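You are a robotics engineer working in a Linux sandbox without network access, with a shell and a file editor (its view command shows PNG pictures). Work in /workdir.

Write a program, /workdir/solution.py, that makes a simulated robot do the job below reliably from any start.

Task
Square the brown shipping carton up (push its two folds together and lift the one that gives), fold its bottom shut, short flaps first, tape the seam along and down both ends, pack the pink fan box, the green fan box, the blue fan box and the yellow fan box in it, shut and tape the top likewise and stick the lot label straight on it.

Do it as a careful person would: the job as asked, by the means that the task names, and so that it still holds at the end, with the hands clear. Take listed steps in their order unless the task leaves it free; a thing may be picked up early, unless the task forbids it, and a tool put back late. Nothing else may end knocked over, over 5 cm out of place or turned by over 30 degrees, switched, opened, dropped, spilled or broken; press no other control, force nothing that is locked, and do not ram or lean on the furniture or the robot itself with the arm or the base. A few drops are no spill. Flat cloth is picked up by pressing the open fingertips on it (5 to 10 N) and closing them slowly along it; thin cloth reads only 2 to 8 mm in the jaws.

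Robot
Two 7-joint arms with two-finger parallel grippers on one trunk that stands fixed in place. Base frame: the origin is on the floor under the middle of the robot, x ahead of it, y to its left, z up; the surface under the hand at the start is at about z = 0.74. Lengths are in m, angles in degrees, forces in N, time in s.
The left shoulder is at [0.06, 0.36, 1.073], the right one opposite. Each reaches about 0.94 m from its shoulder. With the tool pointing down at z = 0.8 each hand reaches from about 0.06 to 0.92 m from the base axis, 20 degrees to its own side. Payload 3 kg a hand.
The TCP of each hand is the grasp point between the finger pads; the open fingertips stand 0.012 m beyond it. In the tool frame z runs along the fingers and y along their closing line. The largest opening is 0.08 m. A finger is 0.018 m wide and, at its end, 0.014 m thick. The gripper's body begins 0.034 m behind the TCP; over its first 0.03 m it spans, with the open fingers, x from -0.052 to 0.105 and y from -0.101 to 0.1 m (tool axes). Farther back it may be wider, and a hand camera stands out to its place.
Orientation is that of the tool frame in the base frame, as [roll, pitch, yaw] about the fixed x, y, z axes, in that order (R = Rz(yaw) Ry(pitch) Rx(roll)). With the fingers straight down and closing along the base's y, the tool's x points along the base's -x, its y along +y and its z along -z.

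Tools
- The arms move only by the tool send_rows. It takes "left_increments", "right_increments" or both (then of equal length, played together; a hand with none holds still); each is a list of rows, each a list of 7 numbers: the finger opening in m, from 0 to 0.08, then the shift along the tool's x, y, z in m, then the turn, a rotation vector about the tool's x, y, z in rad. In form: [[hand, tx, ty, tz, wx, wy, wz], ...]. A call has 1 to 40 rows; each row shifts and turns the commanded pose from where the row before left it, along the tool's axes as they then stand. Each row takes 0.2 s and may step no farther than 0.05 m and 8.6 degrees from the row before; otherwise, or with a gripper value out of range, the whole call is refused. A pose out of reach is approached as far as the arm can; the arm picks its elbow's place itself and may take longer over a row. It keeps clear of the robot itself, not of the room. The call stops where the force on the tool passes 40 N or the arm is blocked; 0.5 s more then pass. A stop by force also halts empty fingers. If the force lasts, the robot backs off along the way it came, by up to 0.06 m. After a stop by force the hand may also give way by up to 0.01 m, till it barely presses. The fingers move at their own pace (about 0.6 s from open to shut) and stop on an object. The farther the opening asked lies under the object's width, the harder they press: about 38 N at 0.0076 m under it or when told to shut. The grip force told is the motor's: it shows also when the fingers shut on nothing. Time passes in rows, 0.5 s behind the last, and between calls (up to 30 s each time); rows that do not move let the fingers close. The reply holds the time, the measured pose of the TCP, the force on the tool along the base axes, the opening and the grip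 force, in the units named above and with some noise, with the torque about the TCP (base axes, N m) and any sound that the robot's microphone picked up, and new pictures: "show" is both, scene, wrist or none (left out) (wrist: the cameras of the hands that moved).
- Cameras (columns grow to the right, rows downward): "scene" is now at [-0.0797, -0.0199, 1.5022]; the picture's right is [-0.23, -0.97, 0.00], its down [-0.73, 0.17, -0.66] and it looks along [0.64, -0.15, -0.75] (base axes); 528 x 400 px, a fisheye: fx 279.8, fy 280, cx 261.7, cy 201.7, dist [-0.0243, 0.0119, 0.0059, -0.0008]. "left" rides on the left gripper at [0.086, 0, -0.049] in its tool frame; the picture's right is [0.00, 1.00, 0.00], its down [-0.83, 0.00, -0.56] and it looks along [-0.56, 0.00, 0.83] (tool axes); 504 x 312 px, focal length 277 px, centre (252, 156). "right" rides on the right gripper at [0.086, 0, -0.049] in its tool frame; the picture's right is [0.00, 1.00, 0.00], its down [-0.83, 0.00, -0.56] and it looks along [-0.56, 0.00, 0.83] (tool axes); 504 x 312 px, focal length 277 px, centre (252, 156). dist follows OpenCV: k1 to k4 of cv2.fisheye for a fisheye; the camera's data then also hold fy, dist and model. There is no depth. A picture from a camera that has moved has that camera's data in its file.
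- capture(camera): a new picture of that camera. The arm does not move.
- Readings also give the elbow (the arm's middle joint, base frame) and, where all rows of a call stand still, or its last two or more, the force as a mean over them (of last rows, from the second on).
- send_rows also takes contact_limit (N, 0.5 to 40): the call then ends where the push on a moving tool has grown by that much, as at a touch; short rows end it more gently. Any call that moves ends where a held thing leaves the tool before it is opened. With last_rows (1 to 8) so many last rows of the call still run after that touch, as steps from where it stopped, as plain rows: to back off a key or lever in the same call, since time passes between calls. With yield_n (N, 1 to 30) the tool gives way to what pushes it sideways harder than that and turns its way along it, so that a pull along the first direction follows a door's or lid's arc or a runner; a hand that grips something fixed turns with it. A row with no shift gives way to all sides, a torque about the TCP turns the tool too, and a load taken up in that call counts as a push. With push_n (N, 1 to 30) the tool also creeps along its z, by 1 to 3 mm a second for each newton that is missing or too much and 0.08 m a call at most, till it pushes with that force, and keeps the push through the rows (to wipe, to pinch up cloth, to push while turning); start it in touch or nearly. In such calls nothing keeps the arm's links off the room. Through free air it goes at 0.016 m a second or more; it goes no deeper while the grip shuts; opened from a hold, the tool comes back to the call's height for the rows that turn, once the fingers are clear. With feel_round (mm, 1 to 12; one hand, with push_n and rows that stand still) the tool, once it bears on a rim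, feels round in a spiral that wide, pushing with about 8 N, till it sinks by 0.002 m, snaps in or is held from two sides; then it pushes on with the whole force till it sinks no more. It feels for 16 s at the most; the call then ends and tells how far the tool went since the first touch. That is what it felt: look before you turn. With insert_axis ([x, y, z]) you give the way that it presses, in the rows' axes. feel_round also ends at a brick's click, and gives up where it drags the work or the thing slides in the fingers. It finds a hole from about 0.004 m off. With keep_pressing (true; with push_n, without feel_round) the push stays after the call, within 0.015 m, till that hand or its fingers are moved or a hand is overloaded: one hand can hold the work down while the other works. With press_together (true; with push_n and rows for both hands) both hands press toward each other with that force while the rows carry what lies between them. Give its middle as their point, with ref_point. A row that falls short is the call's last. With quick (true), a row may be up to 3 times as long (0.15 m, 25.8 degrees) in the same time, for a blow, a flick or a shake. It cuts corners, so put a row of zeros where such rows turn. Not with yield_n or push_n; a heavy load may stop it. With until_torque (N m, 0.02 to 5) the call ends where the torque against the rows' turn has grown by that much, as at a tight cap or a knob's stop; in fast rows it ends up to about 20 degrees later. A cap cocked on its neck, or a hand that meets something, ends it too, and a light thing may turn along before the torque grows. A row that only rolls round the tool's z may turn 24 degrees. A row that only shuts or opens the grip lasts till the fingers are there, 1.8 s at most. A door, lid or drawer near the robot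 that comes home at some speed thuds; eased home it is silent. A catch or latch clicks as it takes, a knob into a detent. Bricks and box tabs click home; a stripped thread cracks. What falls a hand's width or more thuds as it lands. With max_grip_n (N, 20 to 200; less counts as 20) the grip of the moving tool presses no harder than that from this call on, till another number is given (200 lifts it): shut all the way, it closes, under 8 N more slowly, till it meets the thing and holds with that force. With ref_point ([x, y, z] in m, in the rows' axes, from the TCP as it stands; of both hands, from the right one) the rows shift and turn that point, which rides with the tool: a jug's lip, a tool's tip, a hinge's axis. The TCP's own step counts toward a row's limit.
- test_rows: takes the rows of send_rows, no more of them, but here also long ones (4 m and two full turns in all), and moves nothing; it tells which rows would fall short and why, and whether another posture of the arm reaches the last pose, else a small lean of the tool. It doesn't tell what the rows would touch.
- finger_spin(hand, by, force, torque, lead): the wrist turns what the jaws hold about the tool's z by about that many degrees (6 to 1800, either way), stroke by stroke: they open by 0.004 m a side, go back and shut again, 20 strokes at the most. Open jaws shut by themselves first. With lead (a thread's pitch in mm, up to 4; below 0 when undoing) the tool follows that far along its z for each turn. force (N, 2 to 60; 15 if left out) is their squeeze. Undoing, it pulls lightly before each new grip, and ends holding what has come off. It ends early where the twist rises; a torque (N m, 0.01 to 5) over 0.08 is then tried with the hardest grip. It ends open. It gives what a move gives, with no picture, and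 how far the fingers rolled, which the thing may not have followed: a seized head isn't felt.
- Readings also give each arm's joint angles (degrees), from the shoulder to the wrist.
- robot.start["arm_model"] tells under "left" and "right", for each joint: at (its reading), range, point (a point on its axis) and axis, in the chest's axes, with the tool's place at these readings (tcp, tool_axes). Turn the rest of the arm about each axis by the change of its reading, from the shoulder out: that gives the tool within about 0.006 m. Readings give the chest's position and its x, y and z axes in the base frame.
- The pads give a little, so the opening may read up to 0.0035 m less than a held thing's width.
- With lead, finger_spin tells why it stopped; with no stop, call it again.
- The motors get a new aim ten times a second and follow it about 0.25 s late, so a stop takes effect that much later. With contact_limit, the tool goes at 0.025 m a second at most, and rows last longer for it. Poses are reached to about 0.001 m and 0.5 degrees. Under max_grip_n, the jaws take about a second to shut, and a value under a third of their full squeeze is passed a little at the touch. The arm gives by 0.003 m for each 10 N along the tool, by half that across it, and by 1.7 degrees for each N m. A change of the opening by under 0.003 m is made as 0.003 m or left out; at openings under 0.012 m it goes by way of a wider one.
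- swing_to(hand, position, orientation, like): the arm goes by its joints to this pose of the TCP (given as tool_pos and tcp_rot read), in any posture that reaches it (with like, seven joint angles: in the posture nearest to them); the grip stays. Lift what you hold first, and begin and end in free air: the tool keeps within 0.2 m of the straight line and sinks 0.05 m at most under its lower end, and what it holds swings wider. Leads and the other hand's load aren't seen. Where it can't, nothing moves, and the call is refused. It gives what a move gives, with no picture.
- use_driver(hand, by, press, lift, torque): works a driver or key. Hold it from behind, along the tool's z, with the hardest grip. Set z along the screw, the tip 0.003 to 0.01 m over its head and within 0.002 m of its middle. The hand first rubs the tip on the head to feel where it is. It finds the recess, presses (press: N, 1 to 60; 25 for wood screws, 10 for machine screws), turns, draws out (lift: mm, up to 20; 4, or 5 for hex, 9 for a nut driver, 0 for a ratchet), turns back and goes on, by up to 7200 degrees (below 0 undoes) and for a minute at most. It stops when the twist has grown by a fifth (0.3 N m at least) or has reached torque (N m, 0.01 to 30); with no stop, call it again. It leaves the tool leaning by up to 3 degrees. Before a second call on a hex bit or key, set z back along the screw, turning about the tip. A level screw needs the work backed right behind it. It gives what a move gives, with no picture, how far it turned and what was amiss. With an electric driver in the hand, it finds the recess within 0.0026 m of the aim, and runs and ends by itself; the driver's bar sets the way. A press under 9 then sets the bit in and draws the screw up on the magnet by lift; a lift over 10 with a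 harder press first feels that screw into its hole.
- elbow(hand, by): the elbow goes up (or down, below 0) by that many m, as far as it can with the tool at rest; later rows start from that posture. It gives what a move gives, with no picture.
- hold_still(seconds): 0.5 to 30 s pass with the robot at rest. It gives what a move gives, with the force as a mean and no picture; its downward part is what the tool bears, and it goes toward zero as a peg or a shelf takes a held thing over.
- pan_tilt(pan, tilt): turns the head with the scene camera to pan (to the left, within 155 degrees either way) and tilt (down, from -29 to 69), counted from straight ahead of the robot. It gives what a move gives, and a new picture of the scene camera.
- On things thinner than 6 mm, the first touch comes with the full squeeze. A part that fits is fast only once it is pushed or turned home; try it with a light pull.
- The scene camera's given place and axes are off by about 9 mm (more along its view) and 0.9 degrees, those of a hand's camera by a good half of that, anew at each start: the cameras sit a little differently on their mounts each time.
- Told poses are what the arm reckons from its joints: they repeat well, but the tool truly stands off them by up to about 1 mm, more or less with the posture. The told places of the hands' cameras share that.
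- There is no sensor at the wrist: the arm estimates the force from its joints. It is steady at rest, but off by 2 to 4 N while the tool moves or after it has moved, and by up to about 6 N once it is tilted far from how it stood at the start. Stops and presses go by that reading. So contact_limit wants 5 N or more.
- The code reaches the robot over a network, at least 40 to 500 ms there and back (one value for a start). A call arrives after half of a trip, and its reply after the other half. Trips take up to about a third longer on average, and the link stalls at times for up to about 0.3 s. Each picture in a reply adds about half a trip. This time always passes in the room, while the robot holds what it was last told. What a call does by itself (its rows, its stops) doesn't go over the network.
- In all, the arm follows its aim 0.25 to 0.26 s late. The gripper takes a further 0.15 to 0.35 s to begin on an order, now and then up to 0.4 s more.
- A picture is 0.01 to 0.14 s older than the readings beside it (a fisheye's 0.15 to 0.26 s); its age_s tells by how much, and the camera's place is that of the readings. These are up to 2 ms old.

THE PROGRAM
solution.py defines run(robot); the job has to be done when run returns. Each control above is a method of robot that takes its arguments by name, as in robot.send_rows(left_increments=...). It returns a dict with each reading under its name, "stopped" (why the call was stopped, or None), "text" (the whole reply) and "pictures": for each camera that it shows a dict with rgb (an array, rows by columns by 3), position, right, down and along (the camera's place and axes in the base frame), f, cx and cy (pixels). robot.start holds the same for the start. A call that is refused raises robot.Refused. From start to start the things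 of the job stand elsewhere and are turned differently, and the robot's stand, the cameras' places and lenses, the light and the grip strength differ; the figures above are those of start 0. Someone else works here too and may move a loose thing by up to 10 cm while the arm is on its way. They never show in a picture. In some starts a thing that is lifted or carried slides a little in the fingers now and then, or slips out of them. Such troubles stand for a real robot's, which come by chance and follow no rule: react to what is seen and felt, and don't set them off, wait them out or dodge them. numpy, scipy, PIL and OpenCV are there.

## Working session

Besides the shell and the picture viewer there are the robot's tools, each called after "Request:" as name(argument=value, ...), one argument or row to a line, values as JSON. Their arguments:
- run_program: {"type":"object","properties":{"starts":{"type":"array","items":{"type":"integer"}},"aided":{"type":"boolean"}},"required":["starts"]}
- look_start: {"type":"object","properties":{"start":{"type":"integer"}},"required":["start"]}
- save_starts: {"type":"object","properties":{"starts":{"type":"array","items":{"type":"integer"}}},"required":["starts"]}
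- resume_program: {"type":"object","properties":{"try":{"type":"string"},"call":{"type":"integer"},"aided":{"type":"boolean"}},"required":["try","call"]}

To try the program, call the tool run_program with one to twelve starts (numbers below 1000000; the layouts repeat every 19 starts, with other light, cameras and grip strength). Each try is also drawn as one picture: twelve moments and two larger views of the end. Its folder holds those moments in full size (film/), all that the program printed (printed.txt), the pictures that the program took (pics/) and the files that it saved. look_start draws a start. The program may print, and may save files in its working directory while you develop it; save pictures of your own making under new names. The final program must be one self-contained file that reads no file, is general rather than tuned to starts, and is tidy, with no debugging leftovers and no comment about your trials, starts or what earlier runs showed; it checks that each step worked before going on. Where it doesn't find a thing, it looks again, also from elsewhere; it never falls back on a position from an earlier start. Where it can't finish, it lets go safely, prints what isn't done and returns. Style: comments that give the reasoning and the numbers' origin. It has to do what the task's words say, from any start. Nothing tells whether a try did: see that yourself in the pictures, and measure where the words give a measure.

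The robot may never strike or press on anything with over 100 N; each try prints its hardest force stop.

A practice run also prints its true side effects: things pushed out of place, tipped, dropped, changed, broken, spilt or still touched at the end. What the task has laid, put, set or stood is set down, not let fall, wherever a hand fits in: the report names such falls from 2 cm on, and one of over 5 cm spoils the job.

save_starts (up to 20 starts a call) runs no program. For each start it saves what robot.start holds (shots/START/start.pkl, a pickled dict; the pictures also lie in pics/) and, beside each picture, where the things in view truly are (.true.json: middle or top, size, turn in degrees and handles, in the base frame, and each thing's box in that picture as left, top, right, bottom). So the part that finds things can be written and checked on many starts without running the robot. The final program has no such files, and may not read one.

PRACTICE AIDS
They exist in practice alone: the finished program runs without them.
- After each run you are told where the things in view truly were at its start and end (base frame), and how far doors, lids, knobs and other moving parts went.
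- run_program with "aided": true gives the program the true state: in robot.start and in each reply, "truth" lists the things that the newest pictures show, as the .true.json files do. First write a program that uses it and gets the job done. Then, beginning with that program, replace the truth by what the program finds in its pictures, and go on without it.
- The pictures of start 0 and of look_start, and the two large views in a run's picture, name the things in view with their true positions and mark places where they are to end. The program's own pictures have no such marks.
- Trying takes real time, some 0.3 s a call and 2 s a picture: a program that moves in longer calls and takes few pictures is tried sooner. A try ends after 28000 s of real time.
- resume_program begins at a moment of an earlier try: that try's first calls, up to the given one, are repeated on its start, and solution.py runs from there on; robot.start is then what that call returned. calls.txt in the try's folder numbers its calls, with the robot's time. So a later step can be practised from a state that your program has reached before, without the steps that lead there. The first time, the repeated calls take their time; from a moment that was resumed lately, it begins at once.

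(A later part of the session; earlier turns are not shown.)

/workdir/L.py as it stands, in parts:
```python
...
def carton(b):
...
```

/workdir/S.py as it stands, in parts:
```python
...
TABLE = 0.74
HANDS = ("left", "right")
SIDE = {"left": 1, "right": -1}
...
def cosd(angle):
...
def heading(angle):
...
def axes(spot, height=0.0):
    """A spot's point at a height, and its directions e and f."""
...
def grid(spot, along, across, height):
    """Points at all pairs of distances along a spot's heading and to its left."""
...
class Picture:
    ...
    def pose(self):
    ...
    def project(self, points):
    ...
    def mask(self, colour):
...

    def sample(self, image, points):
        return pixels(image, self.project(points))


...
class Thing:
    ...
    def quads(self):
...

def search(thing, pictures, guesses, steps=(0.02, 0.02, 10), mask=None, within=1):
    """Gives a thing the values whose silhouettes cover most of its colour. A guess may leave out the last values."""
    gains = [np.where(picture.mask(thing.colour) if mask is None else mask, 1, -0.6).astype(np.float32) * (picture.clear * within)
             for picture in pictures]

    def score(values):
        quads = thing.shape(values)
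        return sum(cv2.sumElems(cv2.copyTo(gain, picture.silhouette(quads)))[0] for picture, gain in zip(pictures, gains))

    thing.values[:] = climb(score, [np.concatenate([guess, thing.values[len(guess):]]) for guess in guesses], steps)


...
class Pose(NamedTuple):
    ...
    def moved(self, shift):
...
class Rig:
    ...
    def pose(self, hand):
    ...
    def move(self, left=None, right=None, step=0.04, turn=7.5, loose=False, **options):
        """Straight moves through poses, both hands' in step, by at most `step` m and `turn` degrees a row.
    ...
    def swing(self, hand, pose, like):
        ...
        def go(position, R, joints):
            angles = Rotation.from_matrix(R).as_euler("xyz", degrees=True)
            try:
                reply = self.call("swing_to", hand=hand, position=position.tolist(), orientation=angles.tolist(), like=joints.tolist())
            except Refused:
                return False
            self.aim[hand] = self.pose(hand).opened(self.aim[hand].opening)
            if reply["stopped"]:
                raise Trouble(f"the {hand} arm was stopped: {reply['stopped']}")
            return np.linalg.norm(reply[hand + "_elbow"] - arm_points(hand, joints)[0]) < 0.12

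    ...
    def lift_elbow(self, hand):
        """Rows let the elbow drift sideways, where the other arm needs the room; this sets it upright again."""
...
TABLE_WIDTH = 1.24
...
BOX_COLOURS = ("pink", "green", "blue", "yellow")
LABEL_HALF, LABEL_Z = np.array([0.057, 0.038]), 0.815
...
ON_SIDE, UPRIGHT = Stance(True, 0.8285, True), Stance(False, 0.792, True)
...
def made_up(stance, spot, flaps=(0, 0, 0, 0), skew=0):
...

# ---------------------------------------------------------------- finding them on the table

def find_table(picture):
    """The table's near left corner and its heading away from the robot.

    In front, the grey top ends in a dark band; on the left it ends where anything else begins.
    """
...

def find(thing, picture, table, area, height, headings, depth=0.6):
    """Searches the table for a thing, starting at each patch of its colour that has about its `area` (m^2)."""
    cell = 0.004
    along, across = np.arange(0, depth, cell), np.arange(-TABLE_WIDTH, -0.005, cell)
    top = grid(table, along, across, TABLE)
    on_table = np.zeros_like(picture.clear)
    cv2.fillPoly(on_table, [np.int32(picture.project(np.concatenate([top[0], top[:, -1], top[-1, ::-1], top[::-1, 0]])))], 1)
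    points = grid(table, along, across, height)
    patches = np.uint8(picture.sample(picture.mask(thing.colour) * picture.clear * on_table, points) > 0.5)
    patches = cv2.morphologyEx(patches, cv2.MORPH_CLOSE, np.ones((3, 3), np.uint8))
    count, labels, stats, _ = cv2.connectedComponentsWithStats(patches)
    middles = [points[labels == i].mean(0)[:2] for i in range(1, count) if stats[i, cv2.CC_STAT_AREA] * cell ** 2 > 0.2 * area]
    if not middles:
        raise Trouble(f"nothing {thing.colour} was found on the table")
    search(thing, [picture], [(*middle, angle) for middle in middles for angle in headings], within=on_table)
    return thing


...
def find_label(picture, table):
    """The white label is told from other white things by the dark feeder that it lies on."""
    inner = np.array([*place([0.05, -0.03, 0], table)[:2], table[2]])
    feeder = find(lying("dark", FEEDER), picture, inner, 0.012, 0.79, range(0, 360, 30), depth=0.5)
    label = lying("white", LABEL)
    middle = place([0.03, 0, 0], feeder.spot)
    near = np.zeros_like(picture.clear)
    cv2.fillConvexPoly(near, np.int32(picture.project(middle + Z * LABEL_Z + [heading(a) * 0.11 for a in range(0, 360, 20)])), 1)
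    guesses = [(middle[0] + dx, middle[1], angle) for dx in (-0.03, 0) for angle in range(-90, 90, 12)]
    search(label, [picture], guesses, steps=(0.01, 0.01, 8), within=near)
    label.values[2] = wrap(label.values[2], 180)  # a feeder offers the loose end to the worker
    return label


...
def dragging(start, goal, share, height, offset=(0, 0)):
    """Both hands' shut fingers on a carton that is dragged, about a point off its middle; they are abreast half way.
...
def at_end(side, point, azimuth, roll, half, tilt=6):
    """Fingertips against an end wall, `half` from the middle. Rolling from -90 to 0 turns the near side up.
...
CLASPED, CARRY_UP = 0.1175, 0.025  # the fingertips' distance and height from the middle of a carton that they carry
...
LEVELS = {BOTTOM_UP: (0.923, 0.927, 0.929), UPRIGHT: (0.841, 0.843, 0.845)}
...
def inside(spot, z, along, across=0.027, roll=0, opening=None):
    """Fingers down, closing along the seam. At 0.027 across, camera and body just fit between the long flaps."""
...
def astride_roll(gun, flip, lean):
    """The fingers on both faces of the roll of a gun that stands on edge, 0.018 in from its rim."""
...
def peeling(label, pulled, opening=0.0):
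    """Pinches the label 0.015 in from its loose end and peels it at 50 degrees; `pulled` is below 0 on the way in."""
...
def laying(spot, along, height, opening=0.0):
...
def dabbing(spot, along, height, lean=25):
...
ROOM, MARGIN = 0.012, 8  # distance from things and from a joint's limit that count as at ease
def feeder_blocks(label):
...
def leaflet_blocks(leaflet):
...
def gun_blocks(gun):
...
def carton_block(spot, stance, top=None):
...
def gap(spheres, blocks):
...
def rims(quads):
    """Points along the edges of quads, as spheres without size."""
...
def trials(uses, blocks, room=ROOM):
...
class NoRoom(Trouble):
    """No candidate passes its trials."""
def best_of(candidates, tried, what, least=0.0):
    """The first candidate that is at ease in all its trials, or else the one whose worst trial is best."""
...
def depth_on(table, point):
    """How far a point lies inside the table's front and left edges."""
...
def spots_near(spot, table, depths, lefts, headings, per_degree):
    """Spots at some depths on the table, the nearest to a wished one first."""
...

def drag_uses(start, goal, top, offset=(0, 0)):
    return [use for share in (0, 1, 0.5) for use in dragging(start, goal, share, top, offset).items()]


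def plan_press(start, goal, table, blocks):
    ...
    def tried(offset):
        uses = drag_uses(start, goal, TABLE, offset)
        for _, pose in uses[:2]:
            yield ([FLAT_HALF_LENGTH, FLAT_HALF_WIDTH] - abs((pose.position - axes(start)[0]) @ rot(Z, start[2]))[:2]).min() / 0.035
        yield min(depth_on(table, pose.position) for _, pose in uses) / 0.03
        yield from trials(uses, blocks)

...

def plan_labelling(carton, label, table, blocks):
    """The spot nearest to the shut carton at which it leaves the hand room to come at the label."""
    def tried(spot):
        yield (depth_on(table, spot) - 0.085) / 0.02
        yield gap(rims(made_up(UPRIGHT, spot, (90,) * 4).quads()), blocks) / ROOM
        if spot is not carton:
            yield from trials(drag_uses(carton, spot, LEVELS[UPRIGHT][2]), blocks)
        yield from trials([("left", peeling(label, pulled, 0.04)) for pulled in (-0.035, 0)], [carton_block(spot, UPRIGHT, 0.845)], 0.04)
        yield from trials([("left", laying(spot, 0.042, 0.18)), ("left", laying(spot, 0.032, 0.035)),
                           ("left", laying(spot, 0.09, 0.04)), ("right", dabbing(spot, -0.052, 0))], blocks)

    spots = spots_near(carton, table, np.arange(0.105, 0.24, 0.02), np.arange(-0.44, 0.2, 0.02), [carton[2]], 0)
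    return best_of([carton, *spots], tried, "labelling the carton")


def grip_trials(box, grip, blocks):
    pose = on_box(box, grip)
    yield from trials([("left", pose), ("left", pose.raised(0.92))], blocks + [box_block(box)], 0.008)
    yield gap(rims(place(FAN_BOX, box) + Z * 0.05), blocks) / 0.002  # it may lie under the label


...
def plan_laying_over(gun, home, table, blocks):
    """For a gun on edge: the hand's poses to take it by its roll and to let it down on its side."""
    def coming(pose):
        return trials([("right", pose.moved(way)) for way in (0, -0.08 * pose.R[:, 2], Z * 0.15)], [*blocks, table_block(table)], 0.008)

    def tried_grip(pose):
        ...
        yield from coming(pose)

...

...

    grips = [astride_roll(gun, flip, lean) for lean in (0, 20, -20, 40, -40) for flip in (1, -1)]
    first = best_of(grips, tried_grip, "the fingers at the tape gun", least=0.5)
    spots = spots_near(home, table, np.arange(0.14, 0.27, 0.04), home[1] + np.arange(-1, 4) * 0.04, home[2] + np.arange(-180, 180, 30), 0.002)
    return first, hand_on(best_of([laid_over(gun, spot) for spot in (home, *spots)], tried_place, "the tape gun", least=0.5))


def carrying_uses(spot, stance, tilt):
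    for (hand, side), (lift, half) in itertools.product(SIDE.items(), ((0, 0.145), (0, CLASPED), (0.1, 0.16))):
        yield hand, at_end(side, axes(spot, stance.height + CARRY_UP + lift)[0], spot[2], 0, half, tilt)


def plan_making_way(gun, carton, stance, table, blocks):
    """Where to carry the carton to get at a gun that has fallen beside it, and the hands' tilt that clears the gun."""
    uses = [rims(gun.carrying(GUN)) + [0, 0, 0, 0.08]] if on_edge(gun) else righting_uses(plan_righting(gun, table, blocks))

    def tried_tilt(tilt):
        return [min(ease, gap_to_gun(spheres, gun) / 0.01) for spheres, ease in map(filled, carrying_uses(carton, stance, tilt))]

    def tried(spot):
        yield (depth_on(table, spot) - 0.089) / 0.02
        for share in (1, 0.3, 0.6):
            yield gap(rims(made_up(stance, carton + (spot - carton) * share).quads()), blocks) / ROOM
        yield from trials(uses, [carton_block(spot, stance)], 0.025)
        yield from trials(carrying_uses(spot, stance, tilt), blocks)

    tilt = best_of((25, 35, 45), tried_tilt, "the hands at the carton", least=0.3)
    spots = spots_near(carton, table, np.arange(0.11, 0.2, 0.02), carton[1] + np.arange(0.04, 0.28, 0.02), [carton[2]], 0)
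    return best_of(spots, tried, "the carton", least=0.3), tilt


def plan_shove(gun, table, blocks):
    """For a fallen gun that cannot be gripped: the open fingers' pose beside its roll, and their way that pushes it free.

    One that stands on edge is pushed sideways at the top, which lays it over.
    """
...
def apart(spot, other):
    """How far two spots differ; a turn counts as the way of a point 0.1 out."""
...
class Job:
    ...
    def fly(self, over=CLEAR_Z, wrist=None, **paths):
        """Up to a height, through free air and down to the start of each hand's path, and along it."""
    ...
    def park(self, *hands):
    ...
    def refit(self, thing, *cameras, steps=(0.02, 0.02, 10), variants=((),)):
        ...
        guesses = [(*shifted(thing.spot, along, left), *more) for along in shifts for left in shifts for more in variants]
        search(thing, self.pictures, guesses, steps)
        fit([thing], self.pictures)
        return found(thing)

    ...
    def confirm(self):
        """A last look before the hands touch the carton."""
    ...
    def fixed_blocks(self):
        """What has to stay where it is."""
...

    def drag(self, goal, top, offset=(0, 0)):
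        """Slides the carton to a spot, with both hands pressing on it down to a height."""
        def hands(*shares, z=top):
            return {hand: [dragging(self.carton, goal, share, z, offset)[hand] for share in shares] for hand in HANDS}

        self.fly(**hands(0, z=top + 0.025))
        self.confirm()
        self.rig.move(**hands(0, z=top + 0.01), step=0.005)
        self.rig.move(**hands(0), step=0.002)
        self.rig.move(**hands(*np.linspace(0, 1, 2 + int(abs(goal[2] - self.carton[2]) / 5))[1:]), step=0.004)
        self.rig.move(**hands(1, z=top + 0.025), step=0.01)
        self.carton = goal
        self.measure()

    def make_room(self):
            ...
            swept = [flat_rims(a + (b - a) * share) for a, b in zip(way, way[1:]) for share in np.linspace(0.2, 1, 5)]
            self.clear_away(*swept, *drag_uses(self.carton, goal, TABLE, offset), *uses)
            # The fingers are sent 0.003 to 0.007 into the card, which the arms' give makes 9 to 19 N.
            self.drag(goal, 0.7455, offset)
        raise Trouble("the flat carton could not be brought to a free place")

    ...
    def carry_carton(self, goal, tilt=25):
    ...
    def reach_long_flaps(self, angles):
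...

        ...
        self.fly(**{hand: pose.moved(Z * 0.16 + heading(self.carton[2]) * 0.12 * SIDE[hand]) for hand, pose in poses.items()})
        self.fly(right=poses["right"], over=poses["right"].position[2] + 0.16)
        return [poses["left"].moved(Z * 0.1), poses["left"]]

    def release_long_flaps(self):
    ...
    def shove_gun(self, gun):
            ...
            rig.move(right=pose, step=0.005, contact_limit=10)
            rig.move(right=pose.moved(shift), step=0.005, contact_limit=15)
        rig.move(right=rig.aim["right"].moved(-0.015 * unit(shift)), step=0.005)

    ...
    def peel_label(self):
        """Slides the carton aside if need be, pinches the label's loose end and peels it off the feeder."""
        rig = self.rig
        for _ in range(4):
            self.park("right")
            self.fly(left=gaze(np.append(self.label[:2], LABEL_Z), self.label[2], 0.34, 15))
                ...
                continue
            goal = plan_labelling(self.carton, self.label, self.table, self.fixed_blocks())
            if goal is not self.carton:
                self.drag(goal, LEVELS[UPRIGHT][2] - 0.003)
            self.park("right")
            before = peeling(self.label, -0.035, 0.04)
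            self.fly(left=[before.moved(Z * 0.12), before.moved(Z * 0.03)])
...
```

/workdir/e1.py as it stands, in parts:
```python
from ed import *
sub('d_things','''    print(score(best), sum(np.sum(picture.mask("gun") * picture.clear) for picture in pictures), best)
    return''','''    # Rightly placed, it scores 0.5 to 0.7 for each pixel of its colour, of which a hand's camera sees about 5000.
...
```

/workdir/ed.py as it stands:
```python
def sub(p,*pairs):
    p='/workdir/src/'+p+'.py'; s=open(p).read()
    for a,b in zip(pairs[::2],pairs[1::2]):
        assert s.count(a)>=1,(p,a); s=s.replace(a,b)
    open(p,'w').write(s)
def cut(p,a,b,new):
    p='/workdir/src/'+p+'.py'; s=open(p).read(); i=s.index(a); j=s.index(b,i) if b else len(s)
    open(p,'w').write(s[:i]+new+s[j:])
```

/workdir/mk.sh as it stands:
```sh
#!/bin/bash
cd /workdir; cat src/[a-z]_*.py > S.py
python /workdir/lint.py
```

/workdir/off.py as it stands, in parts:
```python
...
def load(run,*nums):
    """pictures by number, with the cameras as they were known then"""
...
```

```bash
cd /workdir && cat > e130.py <<'E'
from ed import *
sub('b_vision', '''    def sample(self, image, points):
''', '''    def inside(self, rim):
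        """The pixels inside a closed line of points."""
        return cv2.fillPoly(np.zeros_like(self.clear), [np.int32(self.project(rim))], 1)

    def sample(self, image, points):
''', 'mask=None, within=1):', 'mask=None, rim=None):',
'''    gains = [np.where(picture.mask(thing.colour) if mask is None else mask, 1, -0.6).astype(np.float32) * (picture.clear * within)
             for picture in pictures]
''', '''    gains = [np.where(picture.mask(thing.colour) if mask is None else mask, 1, -0.6).astype(np.float32)
             * (picture.clear if rim is None else picture.clear * picture.inside(rim)) for picture in pictures]
''')
sub('d_things', '''def find(thing, picture, table, area, height, headings, depth=0.6):
    """Searches the table for a thing, starting at each patch of its colour that has about its `area` (m^2)."""
    cell = 0.004
    along, across = np.arange(0, depth, cell), np.arange(-TABLE_WIDTH, -0.005, cell)
    top = grid(table, along, across, TABLE)
    on_table = np.zeros_like(picture.clear)
    cv2.fillPoly(on_table, [np.int32(picture.project(np.concatenate([top[0], top[:, -1], top[-1, ::-1], top[::-1, 0]])))], 1)
    points = grid(table, along, across, height)
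    patches = np.uint8(picture.sample(picture.mask(thing.colour) * picture.clear * on_table, points) > 0.5)
''', '''def over_table(table, height, depth=0.6):
    return grid(table, np.arange(0, depth, CELL), np.arange(-TABLE_WIDTH, -0.005, CELL), height)


def table_rim(table, depth=0.6):
    top = over_table(table, TABLE, depth)
    return np.concatenate([top[0], top[:, -1], top[-1, ::-1], top[::-1, 0]])


def find(thing, picture, table, area, height, headings, depth=0.6):
    """Searches the table for a thing, starting at each patch of its colour that has about its `area` (m^2)."""
    points, rim = over_table(table, height, depth), table_rim(table, depth)
    patches = np.uint8(picture.sample(picture.mask(thing.colour) * picture.clear * picture.inside(rim), points) > 0.5)
''', '* cell ** 2', '* CELL ** 2', 'for angle in headings], within=on_table)', 'for angle in headings], rim=rim)',
'''    near = np.zeros_like(picture.clear)
    cv2.fillConvexPoly(near, np.int32(picture.project(middle + Z * LABEL_Z + [heading(a) * 0.11 for a in range(0, 360, 20)])), 1)
''', '''    near = middle + Z * LABEL_Z + [heading(a) * 0.11 for a in range(0, 360, 20)]
''', 'within=near', 'rim=near',
'''finding them on the table

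''', '''finding them on the table

CELL = 0.004  # about a pixel of the head's camera


''')
sub('g_job', '''        search(thing, self.pictures, guesses, steps)
''', '''        rim = table_rim(self.table) if thing.colour in BOX_COLOURS else None  # the floor may have a box's colour
        search(thing, self.pictures, guesses, steps, rim=rim)
''',
'''        self.fly(right=poses["right"], over=poses["right"].position[2] + 0.16)
''', '''        self.fly(right=poses["right"], over=poses["right"].position[2] + 0.16)
        self.rig.lift_elbow("right")
''',
'''            rig.move(right=pose.moved(shift), step=0.005, contact_limit=15)
''', '''            rig.move(right=pose.moved(shift), step=0.004, contact_limit=30)
''',
'''    def drag(self, goal, top, offset=(0, 0)):
        """Slides the carton to a spot, with both hands pressing on it down to a height."""
        def hands(*shares, z=top):
            return {hand: [dragging(self.carton, goal, share, z, offset)[hand] for share in shares] for hand in HANDS}

        self.fly(**hands(0, z=top + 0.025))
        self.confirm()
        self.rig.move(**hands(0, z=top + 0.01), step=0.005)
''', '''    def drag(self, goal, offset):
        """Slides the flat carton to a spot. The fingers are sent 0.003 to 0.007 into it, which the arms' give makes 9 to 19 N."""
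        def hands(*shares, up=0.0):
            return {hand: [dragging(self.carton, goal, share, 0.7455 + up, offset)[hand] for share in shares] for hand in HANDS}

        self.fly(**hands(0, up=0.025))
        self.confirm()
        self.rig.move(**hands(0, up=0.01), step=0.005)
''', 'hands(1, z=top + 0.025)', 'hands(1, up=0.025)',
'''            # The fingers are sent 0.003 to 0.007 into the card, which the arms' give makes 9 to 19 N.
            self.drag(goal, 0.7455, offset)
''', '''            self.drag(goal, offset)
''', 'drag_uses(self.carton, goal, TABLE, offset)', 'drag_uses(self.carton, goal, offset)',
'''        """Slides the carton aside if need be, pinches the label's loose end and peels it off the feeder."""
        rig = self.rig
        for _ in range(4):
''', '''        """Sets the carton aside if need be, pinches the label's loose end and peels it off the feeder."""
        rig = self.rig
        for _ in range(6):
''', '''            goal = plan_labelling(self.carton, self.label, self.table, self.fixed_blocks())
            if goal is not self.carton:
                self.drag(goal, LEVELS[UPRIGHT][2] - 0.003)
            self.park("right")
''', '''            goal, tilt = plan_labelling(self.carton, self.label, self.table, self.fixed_blocks())
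            if apart(goal, self.carton) > 0.009:
                self.carry_carton(goal, tilt)
                continue
''')
sub('c_rig', '''            angles = Rotation.from_matrix(R).as_euler("xyz", degrees=True)
''', '''            if abs(joints[1]) < 8:  # over an upright upper arm, a turned third joint would later lean the elbow sideways
                joints = np.array([joints[0] + joints[2], joints[1] * cosd(joints[2]), 0, *joints[3:]])
            angles = Rotation.from_matrix(R).as_euler("xyz", degrees=True)
''')
sub('f_plan', '''def drag_uses(start, goal, top, offset=(0, 0)):
    return [use for share in (0, 1, 0.5) for use in dragging(start, goal, share, top, offset).items()]
''', '''def drag_uses(start, goal, offset):
    return [use for share in (0, 1, 0.5) for use in dragging(start, goal, share, TABLE, offset).items()]
''', 'drag_uses(start, goal, TABLE, offset)', 'drag_uses(start, goal, offset)',
'''def carrying_uses(spot, stance, tilt):
    for (hand, side), (lift, half) in itertools.product(SIDE.items(), ((0, 0.145), (0, CLASPED), (0.1, 0.16))):
        yield hand, at_end(side, axes(spot, stance.height + CARRY_UP + lift)[0], spot[2], 0, half, tilt)


''', '',
'''    grips = [astride_roll(gun, flip, lean) for lean in (0, 20, -20, 40, -40) for flip in (1, -1)]
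    first = best_of(grips, tried_grip, "the fingers at the tape gun", least=0.5)
''', '''    grips = [astride_roll(gun, flip, lean) for lean in sorted(range(-40, 41, 10), key=abs) for flip in (1, -1)]
    first = best_of(grips, tried_grip, "the fingers at the tape gun", least=0.2)
''',
'''    def tried_tilt(tilt):
''', '''    if min(trials(uses, [carton_block(carton, stance)], 0.025)) >= 1:
        raise NoRoom("the carton is not in the way")

    def tried_tilt(tilt):
''',
'''        for share in (1, 0.3, 0.6):
            yield gap(rims(made_up(stance, carton + (spot - carton) * share).quads()), blocks) / ROOM
        yield from trials(uses, [carton_block(spot, stance)], 0.025)
        yield from trials(carrying_uses(spot, stance, tilt), blocks)
''', '''        yield from trials(uses, [carton_block(spot, stance)], 0.025)
        yield from carrying_trials(carton, spot, stance, tilt, blocks)
''')
cut('f_plan', 'def plan_labelling(', 'def grip_trials(', '''def carrying_uses(spot, stance, tilt):
    for (hand, side), (lift, half) in itertools.product(SIDE.items(), ((0, 0.145), (0, CLASPED), (0.1, 0.16))):
        yield hand, at_end(side, axes(spot, stance.height + CARRY_UP + lift)[0], spot[2], 0, half, tilt)


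def carrying_trials(start, goal, stance, tilt, blocks):
    for share in (1, 0, 0.5, 0.25, 0.75):
        spot = start + (goal - start) * share
        yield gap(rims(made_up(stance, spot).quads()), blocks) / ROOM if share else 1
        yield from trials(carrying_uses(spot, stance, tilt), blocks)


def plan_labelling(carton, label, table, blocks):
    """The spot nearest to the shut carton at which it leaves the hand room to come at the label, and the tilt to carry it with."""
    def tried(candidate):
        spot, tilt = candidate
        yield (depth_on(table, spot) - 0.085) / 0.02
        yield from trials([("left", peeling(label, pulled, 0.04)) for pulled in (-0.035, 0)], [carton_block(spot, UPRIGHT, 0.845)], 0.04)
        yield from trials([("left", laying(spot, 0.042, 0.18)), ("left", laying(spot, 0.032, 0.035)),
                           ("left", laying(spot, 0.09, 0.04)), ("right", dabbing(spot, -0.052, 0))], blocks)
        if spot is not carton:
            yield from carrying_trials(carton, spot, UPRIGHT, tilt, blocks)

    spots = spots_near(carton, table, np.arange(0.105, 0.24, 0.02), np.arange(-0.44, 0.2, 0.02), [carton[2]], 0)
    return best_of(itertools.product([carton, *spots], (25, 35, 45)), tried, "labelling the carton")


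''')
E
python e130.py && ./mk.sh && cat > k90.py <<'E'
from off import *
import re,time
for f in sorted(glob.glob('runs/*/state15.pkl')):
    s=int(re.search(r'start(\d+)',f)[1]); st=pickle.load(open(f,'rb'))[1][1]
    b=feeder_blocks(st['label'])+leaflet_blocks(st['leaflet'])+gun_blocks(st['gun']); t0=time.time()
    g,t=plan_labelling(st['carton'],st['label'],st['table'],b); a='stay' if g is st['carton'] else (g-st['carton'])[:2].round(2)
    # does a small error bring about a second carry?
    again=0
    if g is not st['carton']:
        for d in ((0.004,0,1),(-0.004,0,-1),(0,0.004,1),(0,-0.004,-1)):
            g2,_=plan_labelling(g+d,st['label'],st['table'],b); again+=apart(g2,g+d)>0.009
    print(s%19,f[5:-12],a,t,again,round(time.time()-t0,1))
E
python k90.py | sort -n | grep -v stay; python k89.py | tail -6
```

```text
0 109_start38 [0.02 0.24] 25 0 0.4
0 125_start76 [0.02 0.25] 25 0 0.4
1 109_start39 [-0.02 -0.15] 25 0 0.6
1 125_start77 [-0.03 -0.16] 25 0 0.5
2 119_start59 [0.02 0.34] 25 0 0.7
7 101_start26 [-0.02  0.24] 25 0 0.7
7 127_start64 [-0.02  0.22] 35 0 0.6
8 119_start65 [0.01 0.28] 25 0 0.6
9 106_start28 [ 0.02 -0.  ] 25 0 0.1
10 119_start67 [-0.   -0.07] 25 1 1.6
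11 109_start49 [ 0.01 -0.02] 25 0 0.1
11 125_start87 [ 0.02 -0.02] 25 0 0.1
11 127_start49 [ 0.02 -0.02] 25 0 0.1
11 127_start87 [ 0.02 -0.02] 25 0 0.1
12 127_start50 [ 0.02 -0.06] 25 0 0.1
13 101_start32 [-0.01 -0.01] 25 0 0.1
13 119_start70 [ 0.   -0.01] 25 0 0.1
15 119_start72 [-0.    0.37] 25 0 3.0
15 125_start72 [-0.01  0.37] 25 0 3.0
16 127_start92 [ 0.02 -0.08] 35 0 0.2
17 119_start74 [ 0.02 -0.04] 25 0 0.2
17 125_start74 [ 0.01 -0.04] 25 0 0.2
17 127_start55 [ 0.02 -0.04] 25 0 0.1
17 127_start74 [ 0.03 -0.04] 25 0 0.1
18 119_start75 [ 0.02 -0.06] 25 0 0.2

-25 -90 [0.29 0.96 0.  ] ok [np.float64(-0.033), np.float64(-0.019), np.float64(-0.04), np.float64(-0.04), np.float64(-0.02), np.float64(-0.006), np.float64(-0.047), np.float64(-0.047), np.float64(0.006), np.float64(-0.001)]
-10 -90 [0.29 0.96 0.  ] ok [np.float64(-0.028), np.float64(-0.008), np.float64(-0.029), np.float64(-0.026), np.float64(0.001), np.float64(0.008), np.float64(-0.047), np.float64(-0.047), np.float64(0.01), np.float64(-0.03)]
0 -90 [0.29 0.96 0.  ] ok [np.float64(-0.012), np.float64(-0.001), np.float64(-0.037), np.float64(-0.015), np.float64(0.011), np.float64(-0.011), np.float64(-0.036), np.float64(-0.034), np.float64(-0.004), np.float64(-0.025)]
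10 -90 [0.29 0.96 0.  ] ok [np.float64(0.001), np.float64(0.008), np.float64(-0.028), np.float64(-0.008), np.float64(0.01), np.float64(-0.03), np.float64(-0.029), np.float64(-0.026), np.float64(-0.021), np.float64(-0.028)]
25 -90 [0.29 0.96 0.  ] ok [np.float64(0.015), np.float64(-0.02), np.float64(-0.006), np.float64(0.005), np.float64(-0.012), np.float64(-0.018), np.float64(-0.037), np.float64(-0.011), np.float64(-0.028), np.float64(-0.028)]
```

```bash
cd /workdir && sed -i 's/if apart(goal, self.carton) > 0.009:/if apart(goal, self.carton) > 0.015:/' src/g_job.py && ./dev.py
```

```text
(no output)
```

Request:
run_program(
  starts=[42,88,95,96,97,100,102,103,105,110,111,113],
  aided=true,
)

```text
start 42: the program ran to its end; ended at 2007 s after 944 calls; force stops 3, the hardest at 50 N; side effects: none; picture: runs/128_start42/film.png
truly, at the start (base frame, m): pink fan box middle [0.51, 0.115, 0.759], turned 0.0 degrees; brown shipping carton inside top [0.5, -0.085, 0.828], turned -90.0 degrees; green fan box middle [0.643, 0.307, 0.759], turned 76.0 degrees; blue fan box middle [0.512, 0.334, 0.759], turned 163.0 degrees; yellow fan box middle [0.744, 0.33, 0.759], turned -110.0 degrees; lot label middle [0.695, 0.13, 0.815], turned -90.0 degrees; brown shipping carton left bottom flap middle [0.455, -0.05, 0.749], turned to 0.0 degrees (shut 90.0, open 0.0); brown shipping carton front bottom flap middle [0.451, -0.085, 0.742], turned to 0.0 degrees (shut 90.0, open 0.0); brown shipping carton left wall middle [0.545, -0.05, 0.749], turned to 2.0 degrees (shut 90.0, open 0.0); brown shipping carton back bottom flap middle [0.451, -0.255, 0.752], turned to 0.0 degrees (shut 90.0, open 0.0); brown shipping carton left top flap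 middle [0.635, -0.05, 0.749], turned to 0.0 degrees (shut 90.0, open 0.0); brown shipping carton front top flap middle [0.639, -0.085, 0.742], turned to 0.0 degrees (shut 90.0, open 0.0); brown shipping carton back wall middle [0.545, -0.255, 0.752], turned to 178.0 degrees (shut 90.0, open 0.0); label feeder middle [0.721, 0.13, 0.777], turned -90.0 degrees; brown shipping carton back top flap middle [0.639, -0.255, 0.752], turned to 0.0 degrees (shut 90.0, open 0.0)
truly, at the end (base frame, m): brown shipping carton middle [0.564, -0.212, 0.792], turned -101.0 degrees; pink fan box middle [0.473, -0.296, 0.766], turned -9.0 degrees; green fan box middle [0.509, -0.112, 0.766], turned -6.0 degrees; blue fan box middle [0.482, -0.247, 0.766], turned 167.0 degrees; yellow fan box middle [0.498, -0.179, 0.765], turned 169.0 degrees; lot label middle [0.695, 0.13, 0.815], turned -90.0 degrees
truly, parts that move: brown shipping carton left bottom flap turns from 90 (shut) to 0 (open) degrees: 0 at the start, 0 to 150.3 on the way, 89.7 at the end; brown shipping carton front bottom flap turns from 90 (shut) to 0 (open) degrees: 0 at the start, 0 to 90.3 on the way, 90 at the end; brown shipping carton left wall turns from 90 (shut) to 0 (open) degrees: 2 at the start, 2 to 133.7 on the way, 87.9 at the end; brown shipping carton back bottom flap turns from 90 (shut) to 0 (open) degrees: 0 at the start, 0 to 90.3 on the way, 90 at the end; brown shipping carton left top flap turns from 90 (shut) to 0 (open) degrees: 0 at the start, 0 to 92.5 on the way, 88.9 at the end; brown shipping carton front top flap turns from 90 (shut) to 0 (open) degrees: 0 at the start, 0 to 90.3 on the way, 52.7 at the end; brown shipping carton back wall turns from 90 (shut) to 0 (open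) degrees: 178 at the start, 46.3 to 178 on the way, 92.1 at the end; brown shipping carton back top flap turns from 90 (shut) to 0 (open) degrees: 0 at the start, 0 to 82.4 on the way, 40.2 at the end
Trying again because a move ended early (stopped in row 5 (right hand): the held thing left the tool; the commanded pose is now the measured one).
Trying again because a move ended early (stopped in row 10 (right hand): the force on the tool passed its limit at 50 N (the readings are from after the stop); the commanded pose is now the measured one).
Trying again because a move ended early (stopped in row 8 (left hand): the force on the tool passed its limit at 40 N (the readings are from after the stop); the commanded pose is now the measured one).
TROUBLE in 14 tape the top : a move ended early (stopped in row 10 (right hand): the force on the tool passed its limit at 40 N (the readings are from after the stop); the commanded pose is now the measured one)

start 88: the program ran to its end; ended at 1716 s after 788 calls; force stops 0; side effects: none; picture: runs/128_start88/film.png
truly, at the start (base frame, m): pink fan box middle [0.439, 0.101, 0.759], turned 125.0 degrees; brown shipping carton inside top [0.43, -0.242, 0.828], turned -73.0 degrees; green fan box middle [0.473, -0.032, 0.759], turned -13.0 degrees; blue fan box middle [0.6, 0.217, 0.759], turned -1.0 degrees; yellow fan box middle [0.758, 0.126, 0.759], turned -173.0 degrees; lot label middle [0.706, -0.045, 0.815], turned -118.0 degrees; brown shipping carton back top flap middle [0.613, -0.363, 0.752], turned to 0.0 degrees (shut 90.0, open 0.0); brown shipping carton back wall middle [0.523, -0.391, 0.752], turned to 178.0 degrees (shut 90.0, open 0.0); brown shipping carton front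 top flap middle [0.563, -0.201, 0.742], turned to 0.0 degrees (shut 90.0, open 0.0); brown shipping carton left top flap middle [0.549, -0.169, 0.749], turned to 0.0 degrees (shut 90.0, open 0.0); brown shipping carton left wall middle [0.463, -0.195, 0.749], turned to 2.0 degrees (shut 90.0, open 0.0); brown shipping carton back bottom flap middle [0.433, -0.419, 0.752], turned to 0.0 degrees (shut 90.0, open 0.0); brown shipping carton front bottom flap middle [0.383, -0.256, 0.742], turned to 0.0 degrees (shut 90.0, open 0.0); brown shipping carton left bottom flap middle [0.377, -0.222, 0.749], turned to 0.0 degrees (shut 90.0, open 0.0); label feeder middle [0.729, -0.057, 0.777], turned -118.0 degrees; leaflet middle [0.931, -0.337, 0.873], turned -89.0 degrees
truly, at the end (base frame, m): brown shipping carton middle [0.57, -0.279, 0.792], turned -109.0 degrees; lot label middle [0.526, -0.274, 0.845], turned 161.0 degrees; brown shipping carton right top flap middle [0.461, -0.327, 0.839], turned to 89.9 degrees (shut 90.0, open 0.0); brown shipping carton right wall middle [0.447, -0.368, 0.792], turned to 88.7 degrees (shut 90.0, open 0.0)
truly, parts that move: brown shipping carton back top flap turns from 90 (shut) to 0 (open) degrees: 0 at the start, 0 to 90.3 on the way, 90.2 at the end; brown shipping carton back wall turns from 90 (shut) to 0 (open) degrees: 178 at the start, 46.2 to 178 on the way, 91.3 at the end; brown shipping carton front top flap turns from 90 (shut) to 0 (open) degrees: 0 at the start, -0.5 to 90.3 on the way, 90.2 at the end; brown shipping carton left top flap turns from 90 (shut) to 0 (open) degrees: 0 at the start, 0 to 91.6 on the way, 89.9 at the end; brown shipping carton left wall turns from 90 (shut) to 0 (open) degrees: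 2 at the start, 2 to 133.8 on the way, 88.7 at the end; brown shipping carton back bottom flap turns from 90 (shut) to 0 (open) degrees: 0 at the start, 0 to 90.3 on the way, 90 at the end; brown shipping carton front bottom flap turns from 90 (shut) to 0 (open) degrees: 0 at the start, 0 to 90.3 on the way, 90 at the end; brown shipping carton left bottom flap turns from 90 (shut) to 0 (open) degrees: 0 at the start, 0 to 150.5 on the way, 89.8 at the end
Trying again because a move ended early (stopped in row 7 (right hand): the held thing left the tool; the commanded pose is now the measured one).
all steps done 1715.4

start 95: the program ran to its end; ended at 1424 s after 657 calls; force stops 0; side effects: none; picture: runs/128_start95/film.png
truly, at the start (base frame, m): brown shipping carton middle [0.519, -0.296, 0.742], turned -88.0 degrees; pink fan box middle [0.613, -0.118, 0.759], turned -167.0 degrees; brown shipping carton inside top [0.474, -0.298, 0.828], turned -88.0 degrees; green fan box middle [0.51, -0.023, 0.759], turned 9.0 degrees; blue fan box middle [0.646, 0.09, 0.759], turned 178.0 degrees; yellow fan box middle [0.855, 0.087, 0.759], turned -49.0 degrees; lot label middle [0.762, -0.162, 0.815], turned -75.0 degrees; brown shipping carton front bottom flap middle [0.425, -0.3, 0.742], turned to 0.0 degrees (shut 90.0, open 0.0); brown shipping carton left bottom flap middle [0.427, -0.265, 0.749], turned to 0.0 degrees (shut 90.0, open 0.0); brown shipping carton back bottom flap middle [0.432, -0.47, 0.752], turned to 0.0 degrees (shut 90.0, open 0.0); brown shipping carton left wall middle [0.517, -0.261, 0.749], turned to 2.0 degrees (shut 90.0, open 0.0); brown shipping carton back wall middle [0.526, -0.466, 0.752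], turned to 178.0 degrees (shut 90.0, open 0.0); brown shipping carton left top flap middle [0.607, -0.257, 0.749], turned to 0.0 degrees (shut 90.0, open 0.0); brown shipping carton front top flap middle [0.612, -0.292, 0.742], turned to 0.0 degrees (shut 90.0, open 0.0); brown shipping carton back top flap middle [0.62, -0.462, 0.752], turned to 0.0 degrees (shut 90.0, open 0.0); label feeder middle [0.787, -0.156, 0.777], turned -75.0 degrees
truly, at the end (base frame, m): brown shipping carton middle [0.622, 0.01, 0.792], turned -113.0 degrees; lot label middle [0.578, 0.027, 0.845], turned 157.0 degrees; brown shipping carton left top flap middle [0.572, 0.114, 0.839], turned to 89.9 degrees (shut 90.0, open 0.0)
truly, parts that move: brown shipping carton front bottom flap turns from 90 (shut) to 0 (open) degrees: 0 at the start, 0 to 90.3 on the way, 90.1 at the end; brown shipping carton left bottom flap turns from 90 (shut) to 0 (open) degrees: 0 at the start, 0 to 149.7 on the way, 89.8 at the end; brown shipping carton back bottom flap turns from 90 (shut) to 0 (open) degrees: 0 at the start, 0 to 90.4 on the way, 90.1 at the end; brown shipping carton left wall turns from 90 (shut) to 0 (open) degrees: 2 at the start, 2 to 133.6 on the way, 88.4 at the end; brown shipping carton back wall turns from 90 (shut) to 0 (open) degrees: 178 at the start, 46.4 to 178 on the way, 91.6 at the end; brown shipping carton left top flap turns from 90 (shut) to 0 (open) degrees: 0 at the start, 0 to 93.3 on the way, 89.9 at the end; brown shipping carton front top flap turns from 90 (shut) to 0 (open) degrees: 0 at the start, 0 to 90.3 on the way, 90.2 at the end; brown shipping carton back top flap turns from 90 (shut) to 0 (open) degrees: 0 at the start, 0 to 90.3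 on the way, 90.1 at the end
all steps done 1424.4

start 96: the program ran to its end; ended at 1324 s after 647 calls; force stops 0; side effects: none; picture: runs/128_start96/film.png
truly, at the start (base frame, m): brown shipping carton middle [0.462, -0.144, 0.742], turned -88.0 degrees; pink fan box middle [0.398, 0.064, 0.759], turned 102.0 degrees; brown shipping carton inside top [0.417, -0.145, 0.828], turned -88.0 degrees; green fan box middle [0.539, 0.058, 0.759], turned -1.0 degrees; blue fan box middle [0.525, 0.198, 0.759], turned 21.0 degrees; yellow fan box middle [0.72, 0.128, 0.759], turned -143.0 degrees; lot label middle [0.678, -0.048, 0.815], turned -76.0 degrees; brown shipping carton back top flap middle [0.561, -0.31, 0.752], turned to 0.0 degrees (shut 90.0, open 0.0); brown shipping carton front top flap middle [0.555, -0.141, 0.742], turned to 0.0 degrees (shut 90.0, open 0.0); brown shipping carton back wall middle [0.467, -0.313, 0.752], turned to 178.0 degrees (shut 90.0, open 0.0); brown shipping carton left top flap middle [0.55, -0.106, 0.749], turned to 0.0 degrees (shut 90.0, open 0.0); brown shipping carton left wall middle [0.461, -0.108, 0.749], turned to 2.0 degrees (shut 90.0, open 0.0); label feeder middle [0.703, -0.042, 0.777], turned -76.0 degrees; brown shipping carton back bottom flap middle [0.373, -0.316, 0.752], turned to 0.0 degrees (shut 90.0, open 0.0); brown shipping carton front bottom flap middle [0.368, -0.146, 0.742], turned to 0.0 degrees (shut 90.0, open 0.0); brown shipping carton left bottom flap middle [0.371, -0.111, 0.749], turned to 0.0 degrees (shut 90.0, open 0.0)
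truly, at the end (base frame, m): brown shipping carton middle [0.525, -0.342, 0.792], turned -109.0 degrees; lot label middle [0.481, -0.331, 0.845], turned 162.0 degrees; brown shipping carton right top flap middle [0.415, -0.391, 0.839], turned to 89.9 degrees (shut 90.0, open 0.0); brown shipping carton right wall middle [0.402, -0.432, 0.792], turned to 87.9 degrees (shut 90.0, open 0.0); brown shipping carton back top flap middle [0.399, -0.305, 0.843], turned to 90.2 degrees (shut 90.0, open 0.0); brown shipping carton front top flap middle [0.484, -0.328, 0.843], turned to 90.2 degrees (shut 90.0, open 0.0); red tape gun middle [0.54, -0.582, 0.769], turned 7.0 degrees
truly, parts that move: brown shipping carton back top flap turns from 90 (shut) to 0 (open) degrees: 0 at the start, 0 to 90.3 on the way, 90.2 at the end; brown shipping carton front top flap turns from 90 (shut) to 0 (open) degrees: 0 at the start, 0 to 90.3 on the way, 90.2 at the end; brown shipping carton back wall turns from 90 (shut) to 0 (open) degrees: 178 at the start, 45.1 to 178 on the way, 92.1 at the end; brown shipping carton left top flap turns from 90 (shut) to 0 (open) degrees: 0 at the start, -0.1 to 95.9 on the way, 89.9 at the end; brown shipping carton left wall turns from 90 (shut) to 0 (open) degrees: 2 at the start, 2 to 134.9 on the way, 87.9 at the end; brown shipping carton back bottom flap turns from 90 (shut) to 0 (open) degrees: 0 at the start, 0 to 90.3 on the way, 90 at the end; brown shipping carton front bottom flap turns from 90 (shut) to 0 (open) degrees: 0 at the start, 0 to 90.3 on the way, 90 at the end; brown shipping carton left bottom flap turns from 90 (shut) to 0 (open) degrees: 0 at the start, 0 to 150.9 on the way, 89.8 at the end
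all steps done 1324.2

start 97: the program ran to its end; ended at 1605 s after 743 calls; force stops 1, the hardest at 42 N; side effects: none; picture: runs/128_start97/film.png
truly, at the start (base frame, m): brown shipping carton middle [0.7, -0.261, 0.742], turned -89.0 degrees; pink fan box middle [0.568, -0.053, 0.759], turned 172.0 degrees; brown shipping carton inside top [0.655, -0.262, 0.828], turned -89.0 degrees; green fan box middle [0.562, 0.035, 0.759], turned -10.0 degrees; blue fan box middle [0.627, 0.206, 0.759], turned -40.0 degrees; yellow fan box middle [0.84, 0.186, 0.759], turned -49.0 degrees; lot label middle [0.775, 0.002, 0.815], turned -65.0 degrees; brown shipping carton left bottom flap middle [0.609, -0.228, 0.749], turned to 0.0 degrees (shut 90.0, open 0.0); brown shipping carton front bottom flap middle [0.606, -0.263, 0.742], turned to 0.0 degrees (shut 90.0, open 0.0); brown shipping carton back bottom flap middle [0.61, -0.433, 0.752], turned to 0.0 degrees (shut 90.0, open 0.0); brown shipping carton left wall middle [0.699, -0.226, 0.749], turned to 2.0 degrees (shut 90.0, open 0.0); brown shipping carton right bottom flap middle [0.615, -0.468, 0.745], turned to -0.0 degrees (shut 90.0, open 0.0); brown shipping carton back wall middle [0.704, -0.431, 0.752], turned to 178.0 degrees (shut 90.0, open 0.0); label feeder middle [0.799, 0.013, 0.777], turned -65.0 degrees; brown shipping carton left top flap middle [0.789, -0.224, 0.749], turned to 0.0 degrees (shut 90.0, open 0.0); brown shipping carton front top flap middle [0.794, -0.259, 0.742], turned to 0.0 degrees (shut 90.0, open 0.0)
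truly, at the end (base frame, m): brown shipping carton middle [0.656, 0.16, 0.792], turned -108.0 degrees; lot label middle [0.612, 0.167, 0.845], turned 162.0 degrees; brown shipping carton back top flap middle [0.53, 0.194, 0.843], turned to 90.1 degrees (shut 90.0, open 0.0); brown shipping carton left top flap middle [0.598, 0.258, 0.839], turned to 89.8 degrees (shut 90.0, open 0.0); brown shipping carton back wall middle [0.489, 0.207, 0.792], turned to 92.2 degrees (shut 90.0, open 0.0); brown shipping carton left wall middle [0.61, 0.299, 0.792], turned to 87.8 degrees (shut 90.0, open 0.0); brown shipping carton front top flap middle [0.615, 0.173, 0.843], turned to 90.1 degrees (shut 90.0, open 0.0); brown shipping carton right top flap middle [0.547, 0.109, 0.839], turned to 89.8 degrees (shut 90.0, open 0.0)
truly, parts that move: brown shipping carton left bottom flap turns from 90 (shut) to 0 (open) degrees: 0 at the start, 0 to 149 on the way, 89.7 at the end; brown shipping carton front bottom flap turns from 90 (shut) to 0 (open) degrees: 0 at the start, 0 to 90.3 on the way, 90.1 at the end; brown shipping carton back bottom flap turns from 90 (shut) to 0 (open) degrees: 0 at the start, 0 to 90.3 on the way, 90 at the end; brown shipping carton left wall turns from 90 (shut) to 0 (open) degrees: 2 at the start, 2 to 134.9 on the way, 87.8 at the end; brown shipping carton right bottom flap turns from 90 (shut) to 0 (open) degrees: -0 at the start, -0.1 to 151.3 on the way, 89.7 at the end; brown shipping carton back wall turns from 90 (shut) to 0 (open) degrees: 178 at the start, 45.1 to 178 on the way, 92.2 at the end; brown shipping carton left top flap turns from 90 (shut) to 0 (open) degrees: 0 at the start, 0 to 95.2 on the way, 89.8 at the end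; brown shipping carton front top flap turns from 90 (shut) to 0 (open) degrees: 0 at the start, 0 to 90.3 on the way, 90.1 at the end
Trying again because a move ended early (stopped in row 7 (right hand): the force on the tool passed its limit at 42 N (the readings are from after the stop); the commanded pose is now the measured one).
all steps done 1604.5

start 100: the program ran to its end; ended at 1445 s after 624 calls; force stops 0; side effects: none; picture: runs/128_start100/film.png
truly, at the start (base frame, m): brown shipping carton middle [0.683, -0.138, 0.742], turned -107.0 degrees; pink fan box middle [0.56, 0.051, 0.759], turned -16.0 degrees; brown shipping carton inside top [0.64, -0.124, 0.828], turned -107.0 degrees; green fan box middle [0.669, 0.159, 0.759], turned 3.0 degrees; blue fan box middle [0.654, 0.298, 0.759], turned -6.0 degrees; yellow fan box middle [0.814, 0.331, 0.759], turned -134.0 degrees; lot label middle [0.814, 0.098, 0.815], turned -79.0 degrees; brown shipping carton back bottom flap middle [0.543, -0.272, 0.752], turned to 0.0 degrees (shut 90.0, open 0.0); brown shipping carton front bottom flap middle [0.593, -0.11, 0.742], turned to 0.0 degrees (shut 90.0, open 0.0); brown shipping carton left bottom flap middle [0.608, -0.077, 0.749], turned to 0.0 degrees (shut 90.0, open 0.0); brown shipping carton back wall middle [0.632, -0.3, 0.752], turned to 178.0 degrees (shut 90.0, open 0.0); brown shipping carton left wall middle [0.693, -0.104, 0.749], turned to 2.0 degrees (shut 90.0, open 0.0); brown shipping carton back top flap middle [0.722, -0.328, 0.752], turned to 0.0 degrees (shut 90.0, open 0.0); brown shipping carton front top flap middle [0.772, -0.166, 0.742], turned to 0.0 degrees (shut 90.0, open 0.0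); brown shipping carton left top flap middle [0.779, -0.131, 0.749], turned to 0.0 degrees (shut 90.0, open 0.0)
truly, at the end (base frame, m): brown shipping carton middle [0.658, -0.191, 0.792], turned -101.0 degrees; lot label middle [0.614, -0.191, 0.845], turned 169.0 degrees
truly, parts that move: brown shipping carton back bottom flap turns from 90 (shut) to 0 (open) degrees: 0 at the start, 0 to 90.4 on the way, 90.1 at the end; brown shipping carton front bottom flap turns from 90 (shut) to 0 (open) degrees: 0 at the start, 0 to 90.4 on the way, 90.2 at the end; brown shipping carton left bottom flap turns from 90 (shut) to 0 (open) degrees: 0 at the start, 0 to 153.8 on the way, 89.8 at the end; brown shipping carton back wall turns from 90 (shut) to 0 (open) degrees: 178 at the start, 45 to 178 on the way, 91.1 at the end; brown shipping carton left wall turns from 90 (shut) to 0 (open) degrees: 2 at the start, 2 to 135 on the way, 88.9 at the end; brown shipping carton back top flap turns from 90 (shut) to 0 (open) degrees: 0 at the start, 0 to 90.3 on the way, 90.2 at the end; brown shipping carton front top flap turns from 90 (shut) to 0 (open) degrees: 0 at the start, -0.1 to 90.3 on the way, 90.2 at the end; brown shipping carton left top flap turns from 90 (shut) to 0 (open) degrees: 0 at the start, 0 to 92.8 on the way, 89.9 at the end
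all steps done 1445.1

start 102: the program ran to its end; ended at 1551 s after 769 calls; force stops 0; side effects: none; picture: runs/128_start102/film.png
truly, at the start (base frame, m): pink fan box middle [0.53, -0.119, 0.759], turned 0.0 degrees; brown shipping carton inside top [0.517, -0.312, 0.828], turned -83.0 degrees; green fan box middle [0.544, 0.019, 0.759], turned -157.0 degrees; blue fan box middle [0.561, 0.169, 0.759], turned -159.0 degrees; yellow fan box middle [0.765, 0.082, 0.759], turned -47.0 degrees; lot label middle [0.745, -0.101, 0.815], turned -64.0 degrees; brown shipping carton left bottom flap middle [0.468, -0.282, 0.749], turned to 0.0 degrees (shut 90.0, open 0.0); brown shipping carton front bottom flap middle [0.469, -0.318, 0.742], turned to 0.0 degrees (shut 90.0, open 0.0); brown shipping carton left wall middle [0.558, -0.272, 0.749], turned to 2.0 degrees (shut 90.0, open 0.0); brown shipping carton back bottom flap middle [0.488, -0.486, 0.752], turned to 0.0 degrees (shut 90.0, open 0.0); brown shipping carton left top flap middle [0.647, -0.261, 0.749], turned to 0.0 degrees (shut 90.0, open 0.0); brown shipping carton front top flap middle [0.655, -0.296, 0.742], turned to 0.0 degrees (shut 90.0, open 0.0); brown shipping carton back wall middle [0.582, -0.476, 0.752], turned to 178.0 degrees (shut 90.0, open 0.0); brown shipping carton back top flap middle [0.675, -0.465, 0.752], turned to 0.0 degrees (shut 90.0, open 0.0); label feeder middle [0.768, -0.089, 0.777], turned -64.0 degrees
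truly, at the end (base frame, m): brown shipping carton middle [0.598, -0.21, 0.792], turned -112.0 degrees; green fan box middle [0.558, -0.097, 0.766], turned -15.0 degrees; yellow fan box middle [0.539, -0.162, 0.765], turned -22.0 degrees; lot label middle [0.745, -0.101, 0.815], turned -64.0 degrees; red tape gun middle [0.428, -0.329, 0.782], turned -17.0 degrees
truly, parts that move: brown shipping carton left bottom flap turns from 90 (shut) to 0 (open) degrees: 0 at the start, 0 to 150.4 on the way, 89.7 at the end; brown shipping carton front bottom flap turns from 90 (shut) to 0 (open) degrees: 0 at the start, 0 to 90.3 on the way, 90 at the end; brown shipping carton left wall turns from 90 (shut) to 0 (open) degrees: 2 at the start, 2 to 134.6 on the way, 88.3 at the end; brown shipping carton back bottom flap turns from 90 (shut) to 0 (open) degrees: 0 at the start, 0 to 90.4 on the way, 90 at the end; brown shipping carton left top flap turns from 90 (shut) to 0 (open) degrees: 0 at the start, 0 to 94.4 on the way, 88.7 at the end; brown shipping carton front top flap turns from 90 (shut) to 0 (open) degrees: 0 at the start, 0 to 90.3 on the way, 52.7 at the end; brown shipping carton back wall turns from 90 (shut) to 0 (open) degrees: 178 at the start, 45.4 to 178 on the way, 91.7 at the end; brown shipping carton back top flap turns from 90 (shut) to 0 (open) degrees: 0 at the start, -0.1 to 82.4 on the way, 47.5 at the end
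Trying again because a move ended early (stopped in row 8 (right hand): the held thing left the tool; the commanded pose is now the measured one).
Trying again because a move ended early (stopped in row 6 (right hand): the held thing left the tool; the commanded pose is now the measured one).
Trying again because there is no room for the fingers at the tape gun.
TROUBLE in 14 tape the top : there is no room for the fingers at the tape gun

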